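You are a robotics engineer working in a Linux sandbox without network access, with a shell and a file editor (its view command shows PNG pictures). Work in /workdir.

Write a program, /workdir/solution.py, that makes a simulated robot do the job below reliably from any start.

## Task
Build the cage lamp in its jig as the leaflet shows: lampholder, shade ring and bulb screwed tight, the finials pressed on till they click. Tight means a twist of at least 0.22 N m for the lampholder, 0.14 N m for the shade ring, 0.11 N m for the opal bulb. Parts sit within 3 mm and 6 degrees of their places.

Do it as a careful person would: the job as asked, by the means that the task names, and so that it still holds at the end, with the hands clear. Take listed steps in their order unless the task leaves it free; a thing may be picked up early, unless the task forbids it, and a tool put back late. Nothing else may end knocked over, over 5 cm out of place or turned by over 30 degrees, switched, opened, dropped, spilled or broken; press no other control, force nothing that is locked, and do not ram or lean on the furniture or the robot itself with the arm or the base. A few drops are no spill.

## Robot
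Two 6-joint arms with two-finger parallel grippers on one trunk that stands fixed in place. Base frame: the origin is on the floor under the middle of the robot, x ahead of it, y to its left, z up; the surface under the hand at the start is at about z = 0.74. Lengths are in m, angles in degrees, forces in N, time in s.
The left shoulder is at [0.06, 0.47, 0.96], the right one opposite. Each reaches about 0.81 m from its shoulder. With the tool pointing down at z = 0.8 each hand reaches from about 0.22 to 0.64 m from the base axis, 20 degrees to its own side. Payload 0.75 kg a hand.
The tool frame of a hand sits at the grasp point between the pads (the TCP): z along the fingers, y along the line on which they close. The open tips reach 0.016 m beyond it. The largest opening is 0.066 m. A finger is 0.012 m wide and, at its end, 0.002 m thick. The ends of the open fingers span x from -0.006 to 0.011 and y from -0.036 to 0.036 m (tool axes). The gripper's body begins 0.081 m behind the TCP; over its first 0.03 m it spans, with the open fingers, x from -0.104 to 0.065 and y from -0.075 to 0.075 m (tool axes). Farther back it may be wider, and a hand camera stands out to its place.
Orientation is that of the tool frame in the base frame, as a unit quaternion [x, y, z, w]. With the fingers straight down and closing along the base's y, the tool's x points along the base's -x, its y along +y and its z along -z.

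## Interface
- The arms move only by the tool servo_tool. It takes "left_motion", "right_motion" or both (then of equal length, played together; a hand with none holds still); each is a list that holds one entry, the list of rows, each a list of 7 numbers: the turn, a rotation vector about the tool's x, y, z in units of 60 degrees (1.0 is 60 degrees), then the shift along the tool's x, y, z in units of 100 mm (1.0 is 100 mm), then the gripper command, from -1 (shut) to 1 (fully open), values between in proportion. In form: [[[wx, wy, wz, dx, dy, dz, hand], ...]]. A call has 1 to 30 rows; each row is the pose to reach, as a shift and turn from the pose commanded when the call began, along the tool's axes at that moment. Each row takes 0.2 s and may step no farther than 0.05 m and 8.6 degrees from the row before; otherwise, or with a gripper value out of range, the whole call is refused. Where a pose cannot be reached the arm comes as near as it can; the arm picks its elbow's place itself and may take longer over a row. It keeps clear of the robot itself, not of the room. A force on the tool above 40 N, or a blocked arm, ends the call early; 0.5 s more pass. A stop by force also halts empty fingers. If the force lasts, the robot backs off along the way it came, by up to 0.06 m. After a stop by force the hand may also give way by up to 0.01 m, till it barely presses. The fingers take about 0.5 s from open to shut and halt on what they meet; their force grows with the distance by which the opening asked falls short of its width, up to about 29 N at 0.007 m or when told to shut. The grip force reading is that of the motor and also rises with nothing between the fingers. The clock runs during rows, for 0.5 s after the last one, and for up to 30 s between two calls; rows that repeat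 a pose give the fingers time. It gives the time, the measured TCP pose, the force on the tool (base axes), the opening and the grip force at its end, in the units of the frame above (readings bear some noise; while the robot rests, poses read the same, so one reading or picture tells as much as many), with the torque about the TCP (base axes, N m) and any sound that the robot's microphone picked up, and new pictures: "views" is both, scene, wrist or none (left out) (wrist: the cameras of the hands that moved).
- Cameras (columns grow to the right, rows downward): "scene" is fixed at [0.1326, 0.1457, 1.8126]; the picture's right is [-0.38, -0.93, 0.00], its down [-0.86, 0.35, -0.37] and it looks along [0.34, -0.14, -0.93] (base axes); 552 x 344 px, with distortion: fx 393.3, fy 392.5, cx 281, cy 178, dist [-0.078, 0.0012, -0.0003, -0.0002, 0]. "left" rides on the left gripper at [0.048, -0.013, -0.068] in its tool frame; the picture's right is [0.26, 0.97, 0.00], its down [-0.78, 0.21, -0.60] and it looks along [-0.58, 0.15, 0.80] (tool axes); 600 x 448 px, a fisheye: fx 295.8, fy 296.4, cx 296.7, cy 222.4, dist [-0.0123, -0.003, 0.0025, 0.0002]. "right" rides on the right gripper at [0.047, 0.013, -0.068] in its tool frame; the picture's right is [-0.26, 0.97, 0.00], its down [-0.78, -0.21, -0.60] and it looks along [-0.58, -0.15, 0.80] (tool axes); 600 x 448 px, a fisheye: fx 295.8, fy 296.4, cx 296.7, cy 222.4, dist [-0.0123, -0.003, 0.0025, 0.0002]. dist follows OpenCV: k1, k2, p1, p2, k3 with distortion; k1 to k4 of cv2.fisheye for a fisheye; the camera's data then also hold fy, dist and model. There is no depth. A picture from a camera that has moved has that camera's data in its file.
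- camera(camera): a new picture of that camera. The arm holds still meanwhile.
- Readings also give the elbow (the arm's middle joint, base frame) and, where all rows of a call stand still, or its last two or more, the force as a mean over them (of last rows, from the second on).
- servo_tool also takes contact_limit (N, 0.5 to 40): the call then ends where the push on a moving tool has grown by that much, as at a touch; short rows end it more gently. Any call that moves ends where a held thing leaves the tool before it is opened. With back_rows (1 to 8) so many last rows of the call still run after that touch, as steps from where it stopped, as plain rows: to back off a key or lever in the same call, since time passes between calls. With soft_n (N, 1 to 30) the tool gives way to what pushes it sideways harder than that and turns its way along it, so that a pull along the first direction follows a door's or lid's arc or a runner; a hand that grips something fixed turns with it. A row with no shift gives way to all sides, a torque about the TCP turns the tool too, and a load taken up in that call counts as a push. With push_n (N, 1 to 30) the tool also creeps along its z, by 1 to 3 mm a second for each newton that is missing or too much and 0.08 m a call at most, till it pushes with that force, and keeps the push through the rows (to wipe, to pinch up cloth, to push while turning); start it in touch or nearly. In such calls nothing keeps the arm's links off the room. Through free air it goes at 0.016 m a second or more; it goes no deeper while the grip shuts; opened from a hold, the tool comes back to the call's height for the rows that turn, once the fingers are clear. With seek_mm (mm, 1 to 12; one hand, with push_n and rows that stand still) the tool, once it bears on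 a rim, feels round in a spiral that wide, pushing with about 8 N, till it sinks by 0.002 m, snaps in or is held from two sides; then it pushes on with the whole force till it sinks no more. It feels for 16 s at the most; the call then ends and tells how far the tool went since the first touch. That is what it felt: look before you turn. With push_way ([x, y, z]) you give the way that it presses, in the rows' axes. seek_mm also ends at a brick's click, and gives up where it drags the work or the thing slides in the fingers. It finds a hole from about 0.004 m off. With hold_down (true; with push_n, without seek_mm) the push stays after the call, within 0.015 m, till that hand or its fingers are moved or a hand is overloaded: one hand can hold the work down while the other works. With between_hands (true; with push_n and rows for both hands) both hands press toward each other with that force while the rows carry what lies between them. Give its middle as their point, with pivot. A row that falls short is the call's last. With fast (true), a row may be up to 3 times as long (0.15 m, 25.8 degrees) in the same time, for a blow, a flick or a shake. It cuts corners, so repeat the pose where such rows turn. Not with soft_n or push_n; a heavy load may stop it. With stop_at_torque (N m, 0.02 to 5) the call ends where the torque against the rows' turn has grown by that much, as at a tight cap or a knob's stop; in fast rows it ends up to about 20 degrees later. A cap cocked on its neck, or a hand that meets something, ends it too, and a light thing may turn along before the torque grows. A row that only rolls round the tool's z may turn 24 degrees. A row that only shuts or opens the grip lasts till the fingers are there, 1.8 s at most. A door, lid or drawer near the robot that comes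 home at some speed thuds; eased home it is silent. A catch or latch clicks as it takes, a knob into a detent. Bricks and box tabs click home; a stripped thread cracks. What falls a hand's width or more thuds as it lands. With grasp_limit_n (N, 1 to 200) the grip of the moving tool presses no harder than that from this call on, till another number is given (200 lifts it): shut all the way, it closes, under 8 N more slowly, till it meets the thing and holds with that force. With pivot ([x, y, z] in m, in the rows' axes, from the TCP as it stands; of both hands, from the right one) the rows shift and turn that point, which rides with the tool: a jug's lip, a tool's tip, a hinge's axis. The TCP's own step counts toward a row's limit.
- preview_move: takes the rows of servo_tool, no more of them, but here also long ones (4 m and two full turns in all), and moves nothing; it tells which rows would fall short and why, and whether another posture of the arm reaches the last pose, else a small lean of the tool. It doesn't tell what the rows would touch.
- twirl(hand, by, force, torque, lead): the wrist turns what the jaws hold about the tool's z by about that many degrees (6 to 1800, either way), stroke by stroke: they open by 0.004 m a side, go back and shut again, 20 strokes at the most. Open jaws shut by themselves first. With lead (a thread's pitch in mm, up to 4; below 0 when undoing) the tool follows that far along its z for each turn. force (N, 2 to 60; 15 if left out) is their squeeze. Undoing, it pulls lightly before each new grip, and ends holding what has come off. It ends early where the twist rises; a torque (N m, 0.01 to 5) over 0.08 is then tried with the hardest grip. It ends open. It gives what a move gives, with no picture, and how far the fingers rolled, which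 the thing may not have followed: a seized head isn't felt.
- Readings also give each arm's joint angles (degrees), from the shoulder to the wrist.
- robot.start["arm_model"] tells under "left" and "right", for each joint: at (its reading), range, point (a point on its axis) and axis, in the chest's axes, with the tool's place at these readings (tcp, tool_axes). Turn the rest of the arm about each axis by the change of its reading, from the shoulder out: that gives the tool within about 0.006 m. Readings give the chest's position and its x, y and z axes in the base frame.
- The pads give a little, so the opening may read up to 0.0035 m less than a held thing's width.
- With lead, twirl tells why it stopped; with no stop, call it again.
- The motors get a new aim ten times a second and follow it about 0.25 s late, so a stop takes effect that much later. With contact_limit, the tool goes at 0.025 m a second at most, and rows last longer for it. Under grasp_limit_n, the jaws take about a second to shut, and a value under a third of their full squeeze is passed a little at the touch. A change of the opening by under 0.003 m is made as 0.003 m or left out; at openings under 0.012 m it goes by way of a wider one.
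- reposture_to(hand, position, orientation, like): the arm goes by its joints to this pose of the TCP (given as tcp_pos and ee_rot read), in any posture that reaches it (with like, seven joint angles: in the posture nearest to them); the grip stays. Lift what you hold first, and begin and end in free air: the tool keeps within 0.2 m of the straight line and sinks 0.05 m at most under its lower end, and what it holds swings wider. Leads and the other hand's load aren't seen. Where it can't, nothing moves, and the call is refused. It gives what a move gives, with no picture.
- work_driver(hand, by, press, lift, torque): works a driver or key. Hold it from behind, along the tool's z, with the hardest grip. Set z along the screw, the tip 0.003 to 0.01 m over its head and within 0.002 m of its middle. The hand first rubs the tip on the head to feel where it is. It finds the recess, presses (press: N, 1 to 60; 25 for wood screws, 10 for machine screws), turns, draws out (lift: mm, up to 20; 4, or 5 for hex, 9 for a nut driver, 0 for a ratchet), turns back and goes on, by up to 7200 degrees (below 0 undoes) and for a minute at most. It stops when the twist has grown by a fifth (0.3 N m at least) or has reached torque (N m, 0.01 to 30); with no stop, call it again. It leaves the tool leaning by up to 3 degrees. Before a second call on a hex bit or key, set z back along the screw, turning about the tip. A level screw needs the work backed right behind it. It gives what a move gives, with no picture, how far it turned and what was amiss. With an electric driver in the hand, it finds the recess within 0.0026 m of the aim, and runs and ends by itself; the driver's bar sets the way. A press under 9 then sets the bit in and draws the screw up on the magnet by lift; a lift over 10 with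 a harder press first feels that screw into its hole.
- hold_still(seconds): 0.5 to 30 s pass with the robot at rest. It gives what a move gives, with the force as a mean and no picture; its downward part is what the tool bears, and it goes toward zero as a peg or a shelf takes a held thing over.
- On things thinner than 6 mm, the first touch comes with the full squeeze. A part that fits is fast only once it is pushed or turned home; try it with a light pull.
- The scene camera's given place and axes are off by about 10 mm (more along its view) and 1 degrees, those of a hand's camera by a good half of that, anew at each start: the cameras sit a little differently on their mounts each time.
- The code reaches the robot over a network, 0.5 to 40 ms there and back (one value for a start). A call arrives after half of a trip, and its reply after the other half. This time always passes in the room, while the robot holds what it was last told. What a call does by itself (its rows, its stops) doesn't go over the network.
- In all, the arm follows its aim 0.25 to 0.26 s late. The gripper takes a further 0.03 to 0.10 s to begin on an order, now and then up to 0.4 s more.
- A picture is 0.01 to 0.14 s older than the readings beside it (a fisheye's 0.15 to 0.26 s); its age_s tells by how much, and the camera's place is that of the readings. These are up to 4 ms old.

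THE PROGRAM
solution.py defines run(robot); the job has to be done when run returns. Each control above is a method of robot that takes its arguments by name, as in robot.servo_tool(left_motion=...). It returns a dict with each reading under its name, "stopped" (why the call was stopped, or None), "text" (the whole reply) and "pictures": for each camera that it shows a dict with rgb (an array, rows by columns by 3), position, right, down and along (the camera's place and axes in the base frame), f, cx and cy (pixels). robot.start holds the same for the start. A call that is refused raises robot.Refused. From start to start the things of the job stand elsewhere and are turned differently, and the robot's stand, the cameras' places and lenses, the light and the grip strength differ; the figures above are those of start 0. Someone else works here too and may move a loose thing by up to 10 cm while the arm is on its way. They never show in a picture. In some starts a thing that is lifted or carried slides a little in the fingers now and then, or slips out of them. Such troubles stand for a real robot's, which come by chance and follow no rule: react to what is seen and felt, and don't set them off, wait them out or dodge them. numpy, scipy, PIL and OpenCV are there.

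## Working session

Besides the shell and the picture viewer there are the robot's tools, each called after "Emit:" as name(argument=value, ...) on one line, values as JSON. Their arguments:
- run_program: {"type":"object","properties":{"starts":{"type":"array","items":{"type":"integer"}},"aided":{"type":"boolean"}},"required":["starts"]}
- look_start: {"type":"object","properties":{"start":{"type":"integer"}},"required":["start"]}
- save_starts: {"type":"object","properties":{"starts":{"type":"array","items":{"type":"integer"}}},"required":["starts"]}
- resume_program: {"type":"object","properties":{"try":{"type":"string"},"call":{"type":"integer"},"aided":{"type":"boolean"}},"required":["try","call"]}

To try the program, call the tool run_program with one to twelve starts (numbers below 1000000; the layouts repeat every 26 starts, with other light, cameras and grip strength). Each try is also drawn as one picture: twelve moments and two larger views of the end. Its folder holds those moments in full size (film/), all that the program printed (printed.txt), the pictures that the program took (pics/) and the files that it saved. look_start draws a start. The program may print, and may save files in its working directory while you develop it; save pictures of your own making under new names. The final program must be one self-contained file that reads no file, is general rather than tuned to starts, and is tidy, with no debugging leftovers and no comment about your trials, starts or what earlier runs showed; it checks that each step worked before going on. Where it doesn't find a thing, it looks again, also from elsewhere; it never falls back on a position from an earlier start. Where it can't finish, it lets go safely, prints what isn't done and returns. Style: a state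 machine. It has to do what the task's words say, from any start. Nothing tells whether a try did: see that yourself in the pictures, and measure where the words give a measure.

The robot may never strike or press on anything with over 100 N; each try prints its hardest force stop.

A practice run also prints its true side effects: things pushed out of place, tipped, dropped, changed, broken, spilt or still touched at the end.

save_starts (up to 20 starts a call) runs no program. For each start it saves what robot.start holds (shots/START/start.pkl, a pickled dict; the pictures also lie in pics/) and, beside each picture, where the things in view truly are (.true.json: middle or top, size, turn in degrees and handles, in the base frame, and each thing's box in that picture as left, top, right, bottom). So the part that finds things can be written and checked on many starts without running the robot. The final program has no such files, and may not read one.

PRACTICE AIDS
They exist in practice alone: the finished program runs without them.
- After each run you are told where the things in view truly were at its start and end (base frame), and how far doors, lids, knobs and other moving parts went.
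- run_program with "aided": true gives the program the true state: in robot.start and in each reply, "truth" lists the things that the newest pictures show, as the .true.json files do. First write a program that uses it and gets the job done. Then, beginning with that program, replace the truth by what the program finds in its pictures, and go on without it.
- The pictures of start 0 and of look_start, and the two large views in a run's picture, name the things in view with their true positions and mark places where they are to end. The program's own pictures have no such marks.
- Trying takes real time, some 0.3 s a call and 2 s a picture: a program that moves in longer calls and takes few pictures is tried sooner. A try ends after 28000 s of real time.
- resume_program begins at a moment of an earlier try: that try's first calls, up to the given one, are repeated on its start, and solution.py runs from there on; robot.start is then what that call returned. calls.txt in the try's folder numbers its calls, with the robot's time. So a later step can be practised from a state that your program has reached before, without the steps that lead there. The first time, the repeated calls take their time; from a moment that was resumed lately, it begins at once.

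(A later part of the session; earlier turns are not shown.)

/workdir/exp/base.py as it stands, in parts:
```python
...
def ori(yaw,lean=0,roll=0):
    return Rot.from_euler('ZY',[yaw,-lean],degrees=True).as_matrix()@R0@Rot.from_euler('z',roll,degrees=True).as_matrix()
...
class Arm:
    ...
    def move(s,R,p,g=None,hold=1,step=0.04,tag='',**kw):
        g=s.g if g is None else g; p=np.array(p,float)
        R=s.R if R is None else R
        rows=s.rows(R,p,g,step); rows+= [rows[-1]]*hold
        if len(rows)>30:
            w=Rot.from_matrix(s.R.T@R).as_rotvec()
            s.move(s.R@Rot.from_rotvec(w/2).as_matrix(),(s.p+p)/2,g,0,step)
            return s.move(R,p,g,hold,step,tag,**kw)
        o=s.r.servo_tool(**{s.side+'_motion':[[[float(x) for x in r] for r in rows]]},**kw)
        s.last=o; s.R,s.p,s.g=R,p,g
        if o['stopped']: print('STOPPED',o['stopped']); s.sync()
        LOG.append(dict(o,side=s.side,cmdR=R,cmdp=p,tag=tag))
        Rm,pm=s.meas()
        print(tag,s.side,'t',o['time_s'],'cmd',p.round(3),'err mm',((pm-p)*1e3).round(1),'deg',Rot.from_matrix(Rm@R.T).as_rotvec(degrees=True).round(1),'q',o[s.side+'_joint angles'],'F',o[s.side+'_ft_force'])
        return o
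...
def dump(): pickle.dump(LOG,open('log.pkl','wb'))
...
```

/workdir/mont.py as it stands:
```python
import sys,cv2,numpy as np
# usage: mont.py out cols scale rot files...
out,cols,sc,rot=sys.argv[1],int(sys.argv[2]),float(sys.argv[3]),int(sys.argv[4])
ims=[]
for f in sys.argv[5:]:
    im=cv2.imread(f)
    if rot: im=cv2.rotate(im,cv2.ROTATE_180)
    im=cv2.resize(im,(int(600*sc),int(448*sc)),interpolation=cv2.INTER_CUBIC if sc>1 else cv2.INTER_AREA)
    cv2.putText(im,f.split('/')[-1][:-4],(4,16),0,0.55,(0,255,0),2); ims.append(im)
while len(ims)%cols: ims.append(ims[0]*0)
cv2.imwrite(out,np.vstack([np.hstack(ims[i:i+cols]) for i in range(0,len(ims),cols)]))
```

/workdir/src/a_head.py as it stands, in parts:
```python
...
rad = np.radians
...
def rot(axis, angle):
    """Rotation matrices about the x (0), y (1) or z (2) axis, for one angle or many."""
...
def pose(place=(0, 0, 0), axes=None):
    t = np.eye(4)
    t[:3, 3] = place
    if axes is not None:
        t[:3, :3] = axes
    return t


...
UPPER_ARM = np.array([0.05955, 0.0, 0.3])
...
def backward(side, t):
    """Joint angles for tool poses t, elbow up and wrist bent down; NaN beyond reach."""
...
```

```bash
cd /workdir
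sed -i 's/^        print(tag,s.side/        if 0: print(tag,s.side/' exp/base.py
cat > exp/e3.py <<'E'
def run(robot):
    r=Arm(robot,'right'); l=Arm(robot,'left')
    try:
        l.move(ori(-10),[0.28,0.45,1.08])
        P=np.array([0.475,-0.05,0.87]); R=ori(45,20)
        r.move(R,P+[0,0,0.05]); r.move(R,P-[0,0,0.04]); r.move(R,P,hold=0,tag='A')
        for i in range(8): r.move(R,P,hold=0,tag='A')
        for i in range(3): r.move(R,P,hold=20,tag='A')
        for name,d in (('rad',[.707,.707,0]),('tan',[-.707,.707,0]),('z',[0,0,1])):
            for k in list(range(1,9))+list(range(7,-5,-1))+[0]:
                r.move(R,P+np.array(d)*k*0.001,hold=0,tag=name)
        for k in range(1,9): r.move(R,P-[0,0,0.005*k],hold=0,tag='down')
        for k in range(7,-3,-1): r.move(R,P-[0,0,0.005*k],hold=0,tag='up')
        for k in list(range(1,6))+list(range(4,-3,-1)): r.move(ori(45+k*0.5,20),r.p,hold=0,tag='yaw')
        G=np.array([0.40,-0.10,1.0])
        r.move(ori(45,0),G)
        for yaw in (45,90,135,180,0,-45,-90):
            r.move(ori(yaw,0),G,g=1 if yaw>=45 else 0)
            l.move(ori(-60,55),[0.33,0.10,1.06],hold=3,views='both',tag='grip')
        r.move(ori(0,0),G,g=1)
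        l.move(ori(-90,60),[0.36,0.07,1.02],hold=3,views='wrist',tag='grip')
        r.move(ori(90,0),G,g=1)
        l.move(ori(-90,60),[0.36,0.07,1.02],hold=3,views='wrist',tag='grip')
        r.move(ori(90,0),G,g=-1,hold=3)
        l.move(ori(-90,60),[0.36,0.07,1.02],hold=3,views='wrist',tag='grip')
    finally: dump()
E
cat exp/base.py exp/e3.py > solution.py
```

```text
(no output)
```

Emit:
run_program(starts=[0])

```text
start 0: the program ran to its end; ended at 135 s after 129 calls; force stops 0; side effects: none; picture: runs/005_start0/film.png
truly, at the start (base frame, m): cord grip middle [0.575, -0.245, 0.793], turned -90.0 degrees; lamp collar middle [0.352, -0.149, 0.748], turned -90.0 degrees; slotted hub middle [0.595, -0.029, 0.76], turned -97.0 degrees; brass sleeve middle [0.465, -0.171, 0.765], turned 20.0 degrees; cage rib middle [0.523, 0.365, 0.847], turned 0.0 degrees; cage rib middle [0.523, 0.315, 0.847], turned 0.0 degrees; cage rib middle [0.523, 0.265, 0.847], turned 0.0 degrees; cage rib middle [0.523, 0.215, 0.847], turned 0.0 degrees; cage rib middle [0.523, 0.165, 0.847], turned 0.0 degrees; cage rib middle [0.523, 0.115, 0.847], turned 0.0 degrees; cage hoop middle [0.436, -0.397, 0.754], turned -88.0 degrees; lampholder middle [0.574, -0.31, 0.792], turned -89.0 degrees; shade ring middle [0.574, -0.382, 0.77], turned -95.0 degrees; opal bulb middle [0.284, -0.355, 0.762], turned 76.0 degrees; brass finial middle [0.34, 0.111, 0.748], turned 136.0 degrees; brass finial middle [0.465, 0.426, 0.748], turned 118.0 degrees
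truly, at the end (base frame, m): cord grip middle [0.575, -0.245, 0.793], turned -90.0 degrees; lamp collar middle [0.352, -0.149, 0.748], turned -90.0 degrees; slotted hub middle [0.595, -0.029, 0.76], turned -97.0 degrees; brass sleeve middle [0.465, -0.171, 0.765], turned 20.0 degrees; cage rib middle [0.523, 0.365, 0.847], turned 0.0 degrees; cage rib middle [0.523, 0.315, 0.847], turned 0.0 degrees; cage rib middle [0.523, 0.265, 0.847], turned 0.0 degrees; cage rib middle [0.523, 0.215, 0.847], turned 0.0 degrees; cage rib middle [0.523, 0.165, 0.847], turned 0.0 degrees; cage rib middle [0.523, 0.115, 0.847], turned 0.0 degrees; cage hoop middle [0.436, -0.397, 0.754], turned -88.0 degrees; lampholder middle [0.574, -0.31, 0.792], turned -89.0 degrees; shade ring middle [0.574, -0.382, 0.77], turned -95.0 degrees; opal bulb middle [0.284, -0.355, 0.762], turned 76.0 degrees; brass finial middle [0.34, 0.111, 0.748], turned 136.0 degrees; brass finial middle [0.465, 0.426, 0.748], turned 118.0 degrees
```

```bash
cd /workdir; cat > t.py <<'E'
exec(open('src/a_head.py').read())
import pickle,glob
np.set_printoptions(linewidth=200,suppress=True,precision=1)
L=pickle.load(open(sorted(glob.glob('runs/*'))[-1]+'/log.pkl','rb'))
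P=np.array([0.475,-0.05,0.87]); B=rot(2,rad(45))
for o in L:
    if o['tag'] in ('A','rad','tan','z','down','up','yaw'):
        T=pose(o['right_tcp_pos'],Rotation.from_quat(o['right_ee_rot']).as_matrix()); C=pose(o['cmdp'],o['cmdR'])
        print(o['tag'],o['time_s'],(o['cmdp']-P)@B*1e3,(T[:3,3]-P)@B*1e3,np.degrees(backward('right',T)-backward('right',C)),np.array(o['right_ft_force'])@B)
E
python3 t.py
```

```text
A 6.7 [0. 0. 0.] [ -4.2  -0.6 -16. ] [-0.1  1.2  0.6  0.  -0.2 -0.2] [ 0.3  0.7 -4. ]
A 7.4 [0. 0. 0.] [ -4.2  -0.6 -15.6] [-0.1  1.2  0.5  0.  -0.2 -0.2] [ 0.  -0.6 -5. ]
A 8.2 [0. 0. 0.] [ -4.1  -0.3 -15.1] [-0.   1.2  0.5  0.  -0.1 -0.2] [-0.1 -0.1 -5.1]
A 8.9 [0. 0. 0.] [ -4.   -0.3 -14.7] [-0.1  1.1  0.6  0.1 -0.3 -0.3] [-0.1 -0.6 -5.5]
A 9.6 [0. 0. 0.] [ -4.   -0.3 -14.3] [-0.1  1.1  0.6  0.1 -0.2 -0.3] [ 0.6 -0.6 -4.6]
A 10.3 [0. 0. 0.] [ -3.8  -0.3 -14. ] [-0.1  1.2  0.4  0.1  0.  -0.2] [ 1.1  0.9 -4.8]
A 11.1 [0. 0. 0.] [ -3.7  -0.5 -13.7] [-0.1  1.1  0.4  0.1 -0.1 -0.1] [ 0.8  0.3 -4.4]
A 11.8 [0. 0. 0.] [ -3.6  -0.5 -13.4] [-0.1  1.1  0.4  0.1 -0.  -0.1] [ 1.8 -0.2 -4.3]
A 12.5 [0. 0. 0.] [ -3.4  -0.1 -13. ] [-0.   1.   0.4  0.  -0.1 -0. ] [ 1.8 -0.6 -3.9]
A 17.2 [0. 0. 0.] [ -2.6  -0.4 -10.9] [-0.   1.   0.1 -0.   0.1 -0.1] [ 2.8 -0.7 -3.8]
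A 22.0 [0. 0. 0.] [-2.3 -0.2 -9.6] [-0.1  0.8  0.2  0.2  0.  -0.2] [ 2.7 -0.4 -2.5]
A 26.7 [0. 0. 0.] [-1.8 -0.1 -8.3] [-0.1  0.7  0.1  0.3  0.  -0.3] [ 3.3  0.1 -3.1]
rad 27.4 [ 1. -0.  0.] [-1.6 -0.1 -8.1] [-0.1  0.6  0.4  0.3 -0.1 -0.3] [-2.3  0.1 -3.5]
rad 28.1 [ 2. -0.  0.] [-1.1 -0.3 -7.1] [-0.1  0.3  0.7  0.2 -0.2 -0.3] [-7.4 -0.1 -3.1]
rad 28.9 [3. 0. 0.] [ 0.1 -0.2 -4.9] [-0.1  0.1  0.6  0.2 -0.1 -0.3] [-9.7 -0.8 -2. ]
rad 29.6 [4. 0. 0.] [ 2.  -0.1 -2.3] [-0.1 -0.1  0.6  0.3 -0.3 -0.3] [-10.8   0.4   0.2]
rad 30.3 [ 5. -0.  0.] [ 3.6 -0.1  0.4] [-0.  -0.3  0.5  0.1 -0.2 -0.3] [-13.8  -1.2  -0.5]
rad 31.0 [ 6. -0.  0.] [ 4.8 -0.3  1.7] [-0.1 -0.5  0.5  0.2 -0.2 -0.4] [-14.6   0.4   0. ]
rad 31.8 [7. 0. 0.] [ 5.1 -0.3  1.6] [-0.1 -0.5  0.6  0.2 -0.1 -0.3] [-14.5   0.9  -0.3]
rad 32.5 [8. 0. 0.] [6.4 0.  1.1] [-0.  -0.4  0.6  0.1 -0.1 -0.3] [-14.7   0.3  -0.4]
rad 33.2 [7. 0. 0.] [6.4 0.  1.2] [-0.  -0.2  0.1  0.1  0.1 -0.3] [-4.9 -0.8  0.6]
rad 33.9 [ 6. -0.  0.] [6.4 0.  1.1] [-0.   0.  -0.2  0.1  0.2 -0.3] [ 3.  -0.1  1.2]
rad 34.7 [ 5. -0.  0.] [ 5.1 -0.1 -1. ] [-0.1  0.2 -0.2  0.2  0.1 -0.3] [ 8.6 -0.1  1.3]
rad 35.4 [4. 0. 0.] [ 4.   0.1 -2.4] [-0.   0.4 -0.4  0.2  0.3 -0.2] [11.2  0.1  0.3]
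rad 36.1 [3. 0. 0.] [ 3.7 -0.1 -3.3] [-0.1  0.6 -0.6  0.2  0.3 -0.3] [10.7  0.5  1.2]
rad 36.8 [ 2. -0.  0.] [ 1.8  0.1 -6.4] [-0.   0.8 -0.3  0.1  0.2 -0.2] [13.3  0.6 -0.5]
rad 37.6 [ 1. -0.  0.] [ 0.4  0.1 -8.2] [-0.   0.9 -0.2  0.2  0.1 -0.2] [13.2  0.1 -0.1]
rad 38.3 [0. 0. 0.] [ -1.1  -0.1 -10.4] [-0.1  1.1 -0.2  0.2  0.1 -0.2] [15.8  0.9 -2.3]
rad 39.0 [-1.  0.  0.] [ -1.1  -0.1 -10.3] [-0.1  1.3 -0.6  0.2  0.3 -0.2] [16.  -0.1 -2.2]
rad 39.7 [-2.  0.  0.] [ -2.9  -0.2 -12.4] [-0.1  1.4 -0.4  0.1  0.1 -0.3] [17.9  1.2 -2.2]
rad 40.5 [-3. -0.  0.] [ -3.5  -0.2 -11.6] [-0.1  1.5 -0.6  0.1  0.3 -0.3] [16.8  0.3 -2.5]
rad 41.2 [-4. -0.  0.] [ -4.6  -0.1 -12.1] [-0.1  1.5 -0.6  0.2  0.4 -0.3] [18.2  0.6 -3.3]
rad 41.9 [0. 0. 0.] [ -3.6   0.1 -10.4] [-0.1  0.7  0.6  0.3 -0.1 -0.4] [-4.5  0.3 -4.1]
tan 42.6 [-0.  1.  0.] [-2.1  0.1 -8.3] [-0.1  0.6  0.4  0.2 -0.2 -0.3] [-6.5  0.1 -2.4]
tan 43.4 [-0.  2.  0.] [-2.   0.7 -8.1] [-0.2  0.6  0.3  0.2 -0.2 -0.3] [-4.5 -0.6 -3.3]
tan 44.1 [0. 3. 0.] [-1.9  1.8 -7.9] [-0.2  0.6  0.3  0.2 -0.1 -0.3] [-5.3 -0.4 -3. ]
tan 44.8 [-0.  4.  0.] [-1.8  2.7 -7.8] [-0.2  0.6  0.2  0.2 -0.1 -0.3] [-7.1 -0.9 -2.3]
tan 45.5 [-0.  5.  0.] [-1.8  3.4 -7.6] [-0.2  0.6  0.2  0.3 -0.1 -0.3] [-6.6 -0.4 -3. ]
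tan 46.3 [-0.  6.  0.] [-1.6  3.9 -7.3] [-0.3  0.6  0.1  0.3 -0.  -0.4] [-6.4 -1.3 -2.4]
tan 47.0 [0. 7. 0.] [-1.9  5.6 -7.2] [-0.2  0.6  0.2  0.3 -0.  -0.3] [-2.7 -0.3 -3.3]
tan 47.7 [0. 8. 0.] [-1.8  6.2 -7.1] [-0.2  0.6  0.2  0.3 -0.  -0.3] [-6.6  0.2 -3.5]
tan 48.4 [0. 7. 0.] [-1.8  6.4 -6.7] [-0.1  0.6  0.1  0.2  0.1 -0.2] [-0.3 -0.6 -2. ]
tan 49.2 [-0.  6.  0.] [-1.6  6.4 -6.5] [ 0.   0.5  0.2  0.1 -0.1 -0.1] [-4.6 -0.4 -2.4]
tan 49.9 [-0.  5.  0.] [-1.5  6.4 -6.3] [ 0.1  0.6  0.   0.2  0.1 -0.1] [-0.7 -0.1 -1.6]
tan 50.6 [-0.  4.  0.] [-1.4  6.4 -6.2] [ 0.3  0.6  0.  -0.1  0.1  0.1] [-3.2  1.1 -2.2]
tan 51.3 [0. 3. 0.] [-1.3  4.4 -6. ] [ 0.1  0.6 -0.  -0.   0.1 -0.1] [ 0.6  0.2 -0.7]
tan 52.1 [-0.  2.  0.] [-1.3  3.7 -5.9] [ 0.1  0.6  0.   0.1  0.1 -0.3] [ 3.1  0.3 -1.4]
tan 52.8 [-0.  1.  0.] [-1.3  2.9 -6.1] [ 0.2  0.6  0.  -0.1  0.1  0. ] [ 2.5  0.8 -0.9]
tan 53.5 [0. 0. 0.] [-1.3  2.2 -6. ] [ 0.3  0.5  0.1 -0.1 -0.1  0.1] [ 2.5  0.8 -0.7]
tan 54.2 [ 0. -1.  0.] [-1.1  0.6 -5.8] [ 0.2  0.5  0.  -0.1  0.   0. ] [-1.   0.3 -1.4]
tan 55.0 [ 0. -2.  0.] [-1.   0.1 -5.7] [ 0.2  0.6 -0.1  0.1  0.2 -0.2] [ 1.3  0.8 -1.2]
tan 55.7 [-0. -3.  0.] [-1.  -0.4 -5.6] [ 0.2  0.6 -0.1  0.1  0.2 -0.1] [ 0.8 -0.4 -1. ]
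tan 56.4 [ 0. -4.  0.] [-1.1 -1.8 -5.5] [ 0.2  0.6 -0.1  0.1  0.2 -0.4] [-3.3  0.4 -1.8]
tan 57.1 [0. 0. 0.] [-1.  -1.3 -5.4] [-0.2  0.6 -0.1  0.2  0.2 -0.4] [-0.4 -0.5 -0.4]
z 57.9 [0. 0. 1.] [-0.9 -0.5 -5.4] [-0.1  0.6 -0.1  0.2  0.  -0.3] [-5.7 -0.9 -2.4]
z 58.6 [0. 0. 2.] [-1.2 -0.5 -5.4] [-0.1  0.7 -0.   0.2  0.  -0.3] [-5.2  0.3 -2.7]
z 59.3 [0. 0. 3.] [-1.4 -0.4 -5.3] [-0.1  0.7  0.1  0.2 -0.1 -0.3] [-4.8 -0.3 -3.8]
z 60.0 [0. 0. 4.] [-1.3 -0.5 -5.1] [-0.1  0.8  0.2  0.2 -0.2 -0.3] [ 2.7  0.  -2.5]
z 60.8 [0. 0. 5.] [-1.6 -0.5 -4.9] [-0.1  0.8  0.3  0.2 -0.4 -0.3] [ 1.8 -0.1 -4. ]
z 61.5 [0. 0. 6.] [-1.6 -0.5 -4.7] [-0.1  0.9  0.4  0.2 -0.5 -0.3] [ 2.2 -1.1 -3.7]
z 62.2 [0. 0. 7.] [-1.9 -0.5 -4.6] [-0.1  1.   0.4  0.1 -0.4 -0.2] [ 3.5  0.2 -2.8]
z 62.9 [0. 0. 8.] [-2.6 -0.5 -4.7] [-0.1  1.   0.4  0.3 -0.3 -0.3] [-1.9 -0.2 -3.7]
z 63.7 [0. 0. 7.] [-2.5 -0.5 -4.4] [-0.1  1.   0.3  0.3 -0.1 -0.3] [-3.9 -0.1 -4. ]
z 64.4 [0. 0. 6.] [-2.5 -0.5 -4. ] [-0.1  0.9  0.2  0.3  0.1 -0.3] [ 3.2  0.1 -2.7]
z 65.1 [0. 0. 5.] [-2.5 -0.5 -3.8] [-0.1  0.8  0.1  0.3  0.3 -0.3] [ 4.   0.2 -2.2]
z 65.8 [0. 0. 4.] [-2.2 -0.5 -3.6] [-0.1  0.7  0.   0.2  0.3 -0.3] [ 3.7  0.  -1.7]
z 66.6 [0. 0. 3.] [-1.8 -0.6 -3.5] [-0.1  0.6 -0.1  0.1  0.3 -0.2] [ 1.9 -0.2 -0.5]
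z 67.3 [0. 0. 2.] [-1.5 -0.6 -3.3] [-0.1  0.5 -0.1  0.2  0.3 -0.4] [ 1.6 -0.4 -0.6]
z 68.0 [0. 0. 1.] [-0.4 -0.3 -3. ] [-0.1  0.5 -0.2  0.3  0.2 -0.3] [ 6.4 -0.7  1. ]
z 68.7 [0. 0. 0.] [-0.4 -0.3 -3. ] [-0.1  0.4 -0.3  0.3  0.4 -0.3] [ 4.  -0.4  0.6]
z 69.5 [ 0.  0. -1.] [ 0.3 -0.4 -2.5] [-0.1  0.3 -0.3  0.3  0.2 -0.5] [9.3 0.2 1.6]
z 70.2 [ 0.  0. -2.] [ 0.2 -0.4 -2.6] [-0.1  0.2 -0.3  0.3  0.4 -0.5] [ 2.6 -0.4  1.6]
z 70.9 [ 0.  0. -3.] [ 0.6 -0.4 -2.5] [-0.1  0.2 -0.4  0.3  0.4 -0.5] [ 4.  -0.1  2.1]
z 71.6 [ 0.  0. -4.] [ 0.7 -0.4 -2.6] [-0.1  0.1 -0.5  0.3  0.5 -0.5] [1.8 0.8 1.7]
z 72.4 [0. 0. 0.] [ 0.6 -0.4 -2.7] [-0.1  0.4 -0.2  0.3 -0.1 -0.5] [ 2.2 -0.5 -0.4]
down 73.1 [ 0.  0. -5.] [ 1.1 -0.3 -2.5] [-0.1 -0.  -0.4  0.3  0.3 -0.4] [ 3.4 -0.6  2.3]
down 73.8 [  0.   0. -10.] [ 2.1 -0.3 -3.6] [-0.1 -0.4 -0.4  0.2  0.2 -0.3] [3.5 0.6 3.5]
down 74.5 [  0.   0. -15.] [ 2.1 -0.1 -8.3] [-0.1 -0.4 -0.4  0.1  0.3 -0.3] [ 3.  -0.8  4.1]
down 75.3 [  0.   0. -20.] [  2.1   0.1 -13.6] [-0.  -0.4 -0.4  0.1  0.2 -0.3] [ 2.6 -1.1  3.3]
down 76.0 [  0.   0. -25.] [  2.   -0.1 -18. ] [-0.1 -0.5 -0.4  0.1  0.3 -0.3] [ 2.3 -0.5  4.3]
down 76.7 [  0.   0. -30.] [  2.2   0.1 -24.7] [-0.  -0.1 -0.8  0.2  0.7 -0.3] [-0.6  1.2  2.2]
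down 77.4 [  0.   0. -35.] [  3.    0.1 -28.9] [-0.  -0.2 -0.8  0.2  0.5 -0.3] [2.  0.1 4.1]
down 78.2 [  0.   0. -40.] [  3.5  -0.1 -33.2] [-0.  -0.2 -0.9  0.1  0.5 -0.2] [ 2.5 -0.3  3.9]
up 78.9 [  0.   0. -35.] [  1.9  -0.1 -34.7] [-0.1  0.2 -0.4  0.2 -0.  -0.3] [ 2.2 -0.1  0.4]
up 79.6 [  0.   0. -30.] [ -0.4  -0.1 -35.6] [-0.1  0.6 -0.1  0.2 -0.1 -0.3] [-0.4 -0.5 -1.3]
up 80.3 [  0.   0. -25.] [ -2.2  -0.1 -36. ] [-0.1  1.1 -0.1  0.3  0.1 -0.3] [ 0.7  0.  -4.5]
up 81.1 [  0.   0. -20.] [ -4.1  -0.1 -36.3] [-0.1  1.5  0.2  0.2 -0.  -0.3] [-0.3 -0.1 -5.4]
up 81.8 [  0.   0. -15.] [ -4.7  -0.  -32.4] [-0.1  1.4  0.6  0.2 -0.3 -0.3] [ 1.3 -0.6 -5.8]
up 82.5 [  0.   0. -10.] [ -4.2   0.  -27.7] [-0.1  1.5  0.5  0.2 -0.3 -0.3] [-0.7 -1.3 -6.6]
up 83.2 [ 0.  0. -5.] [ -3.7  -0.1 -21.6] [-0.1  1.5  0.3  0.2 -0.1 -0.3] [ 2.8  0.1 -5.1]
up 84.0 [0. 0. 0.] [ -3.7  -0.1 -16.9] [-0.1  1.5  0.4  0.2 -0.2 -0.3] [ 0.6  0.4 -6. ]
up 84.7 [0. 0. 5.] [ -3.5  -0.2 -12.8] [-0.1  1.5  0.4  0.2 -0.3 -0.3] [ 0.6 -0.1 -5.8]
up 85.4 [ 0.  0. 10.] [-3.7 -0.3 -7.5] [-0.1  1.5  0.3  0.3 -0.1 -0.4] [ 0.3 -0.4 -6.1]
yaw 86.1 [ 0.  0. 10.] [-3.9 -0.1 -6.9] [-0.   1.4  0.4  0.  -0.1  0.3] [-0.1  0.6 -5.6]
yaw 86.9 [ 0.  0. 10.] [-3.7  0.7 -5.7] [0.  1.4 0.1 0.1 0.2 0.1] [ 0.3 -0.6 -5.3]
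yaw 87.6 [ 0.  0. 10.] [-3.7  1.7 -4.6] [ 0.1  1.3  0.1  0.1  0.3 -0.1] [ 8.2  0.8 -4. ]
yaw 88.3 [ 0.  0. 10.] [-2.8  2.3 -3.5] [ 0.2  1.3 -0.   0.2  0.3 -0.2] [-4.2  0.6 -4. ]
yaw 89.0 [ 0.  0. 10.] [-2.6  2.3 -3.1] [ 0.2  1.3 -0.1 -0.   0.4  0.5] [-3.   0.1 -5.6]
yaw 89.8 [ 0.  0. 10.] [-2.5  2.2 -2.8] [ 0.1  1.3 -0.2  0.2  0.4 -0.2] [-1.8  0.3 -3.9]
yaw 90.5 [ 0.  0. 10.] [-2.3  2.2 -2.5] [ 0.1  1.3 -0.1  0.3  0.3 -0.2] [ 3.1 -1.  -3.3]
yaw 91.2 [ 0.  0. 10.] [-2.3  2.1 -2. ] [ 0.1  1.2 -0.2  0.5  0.4 -0.6] [ 2.7 -0.4 -2.9]
yaw 91.9 [ 0.  0. 10.] [-2.1  1.3 -2. ] [-0.1  1.3 -0.2  0.7  0.4 -0.4] [ 6.7 -0.2 -3. ]
yaw 92.7 [ 0.  0. 10.] [-1.8 -1.  -1.6] [-0.1  1.2 -0.2  0.1  0.3 -0.2] [ 2.8 -0.7 -3.5]
yaw 93.4 [ 0.  0. 10.] [-1.3 -1.6 -1.4] [-0.2  1.2 -0.3  0.1  0.2 -0.2] [13.  -0.6 -2.3]
yaw 94.1 [ 0.  0. 10.] [-2.1 -1.8 -1.3] [-0.2  1.2 -0.3  0.   0.5 -0.1] [-0.9 -0.8 -3.2]
```

```bash
cd /workdir
ls runs/005_start0/pics | grep left.png | tr '\n' ' '; P=runs/005_start0/pics; python3 mont.py v/a.png 3 1.0 1 $(ls $P/*left.png | tail -10 | sed 6d)
```

```text
000_left.png 128_left.png 130_left.png 132_left.png 134_left.png 136_left.png 138_left.png 140_left.png 142_left.png 145_left.png 147_left.png 
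```

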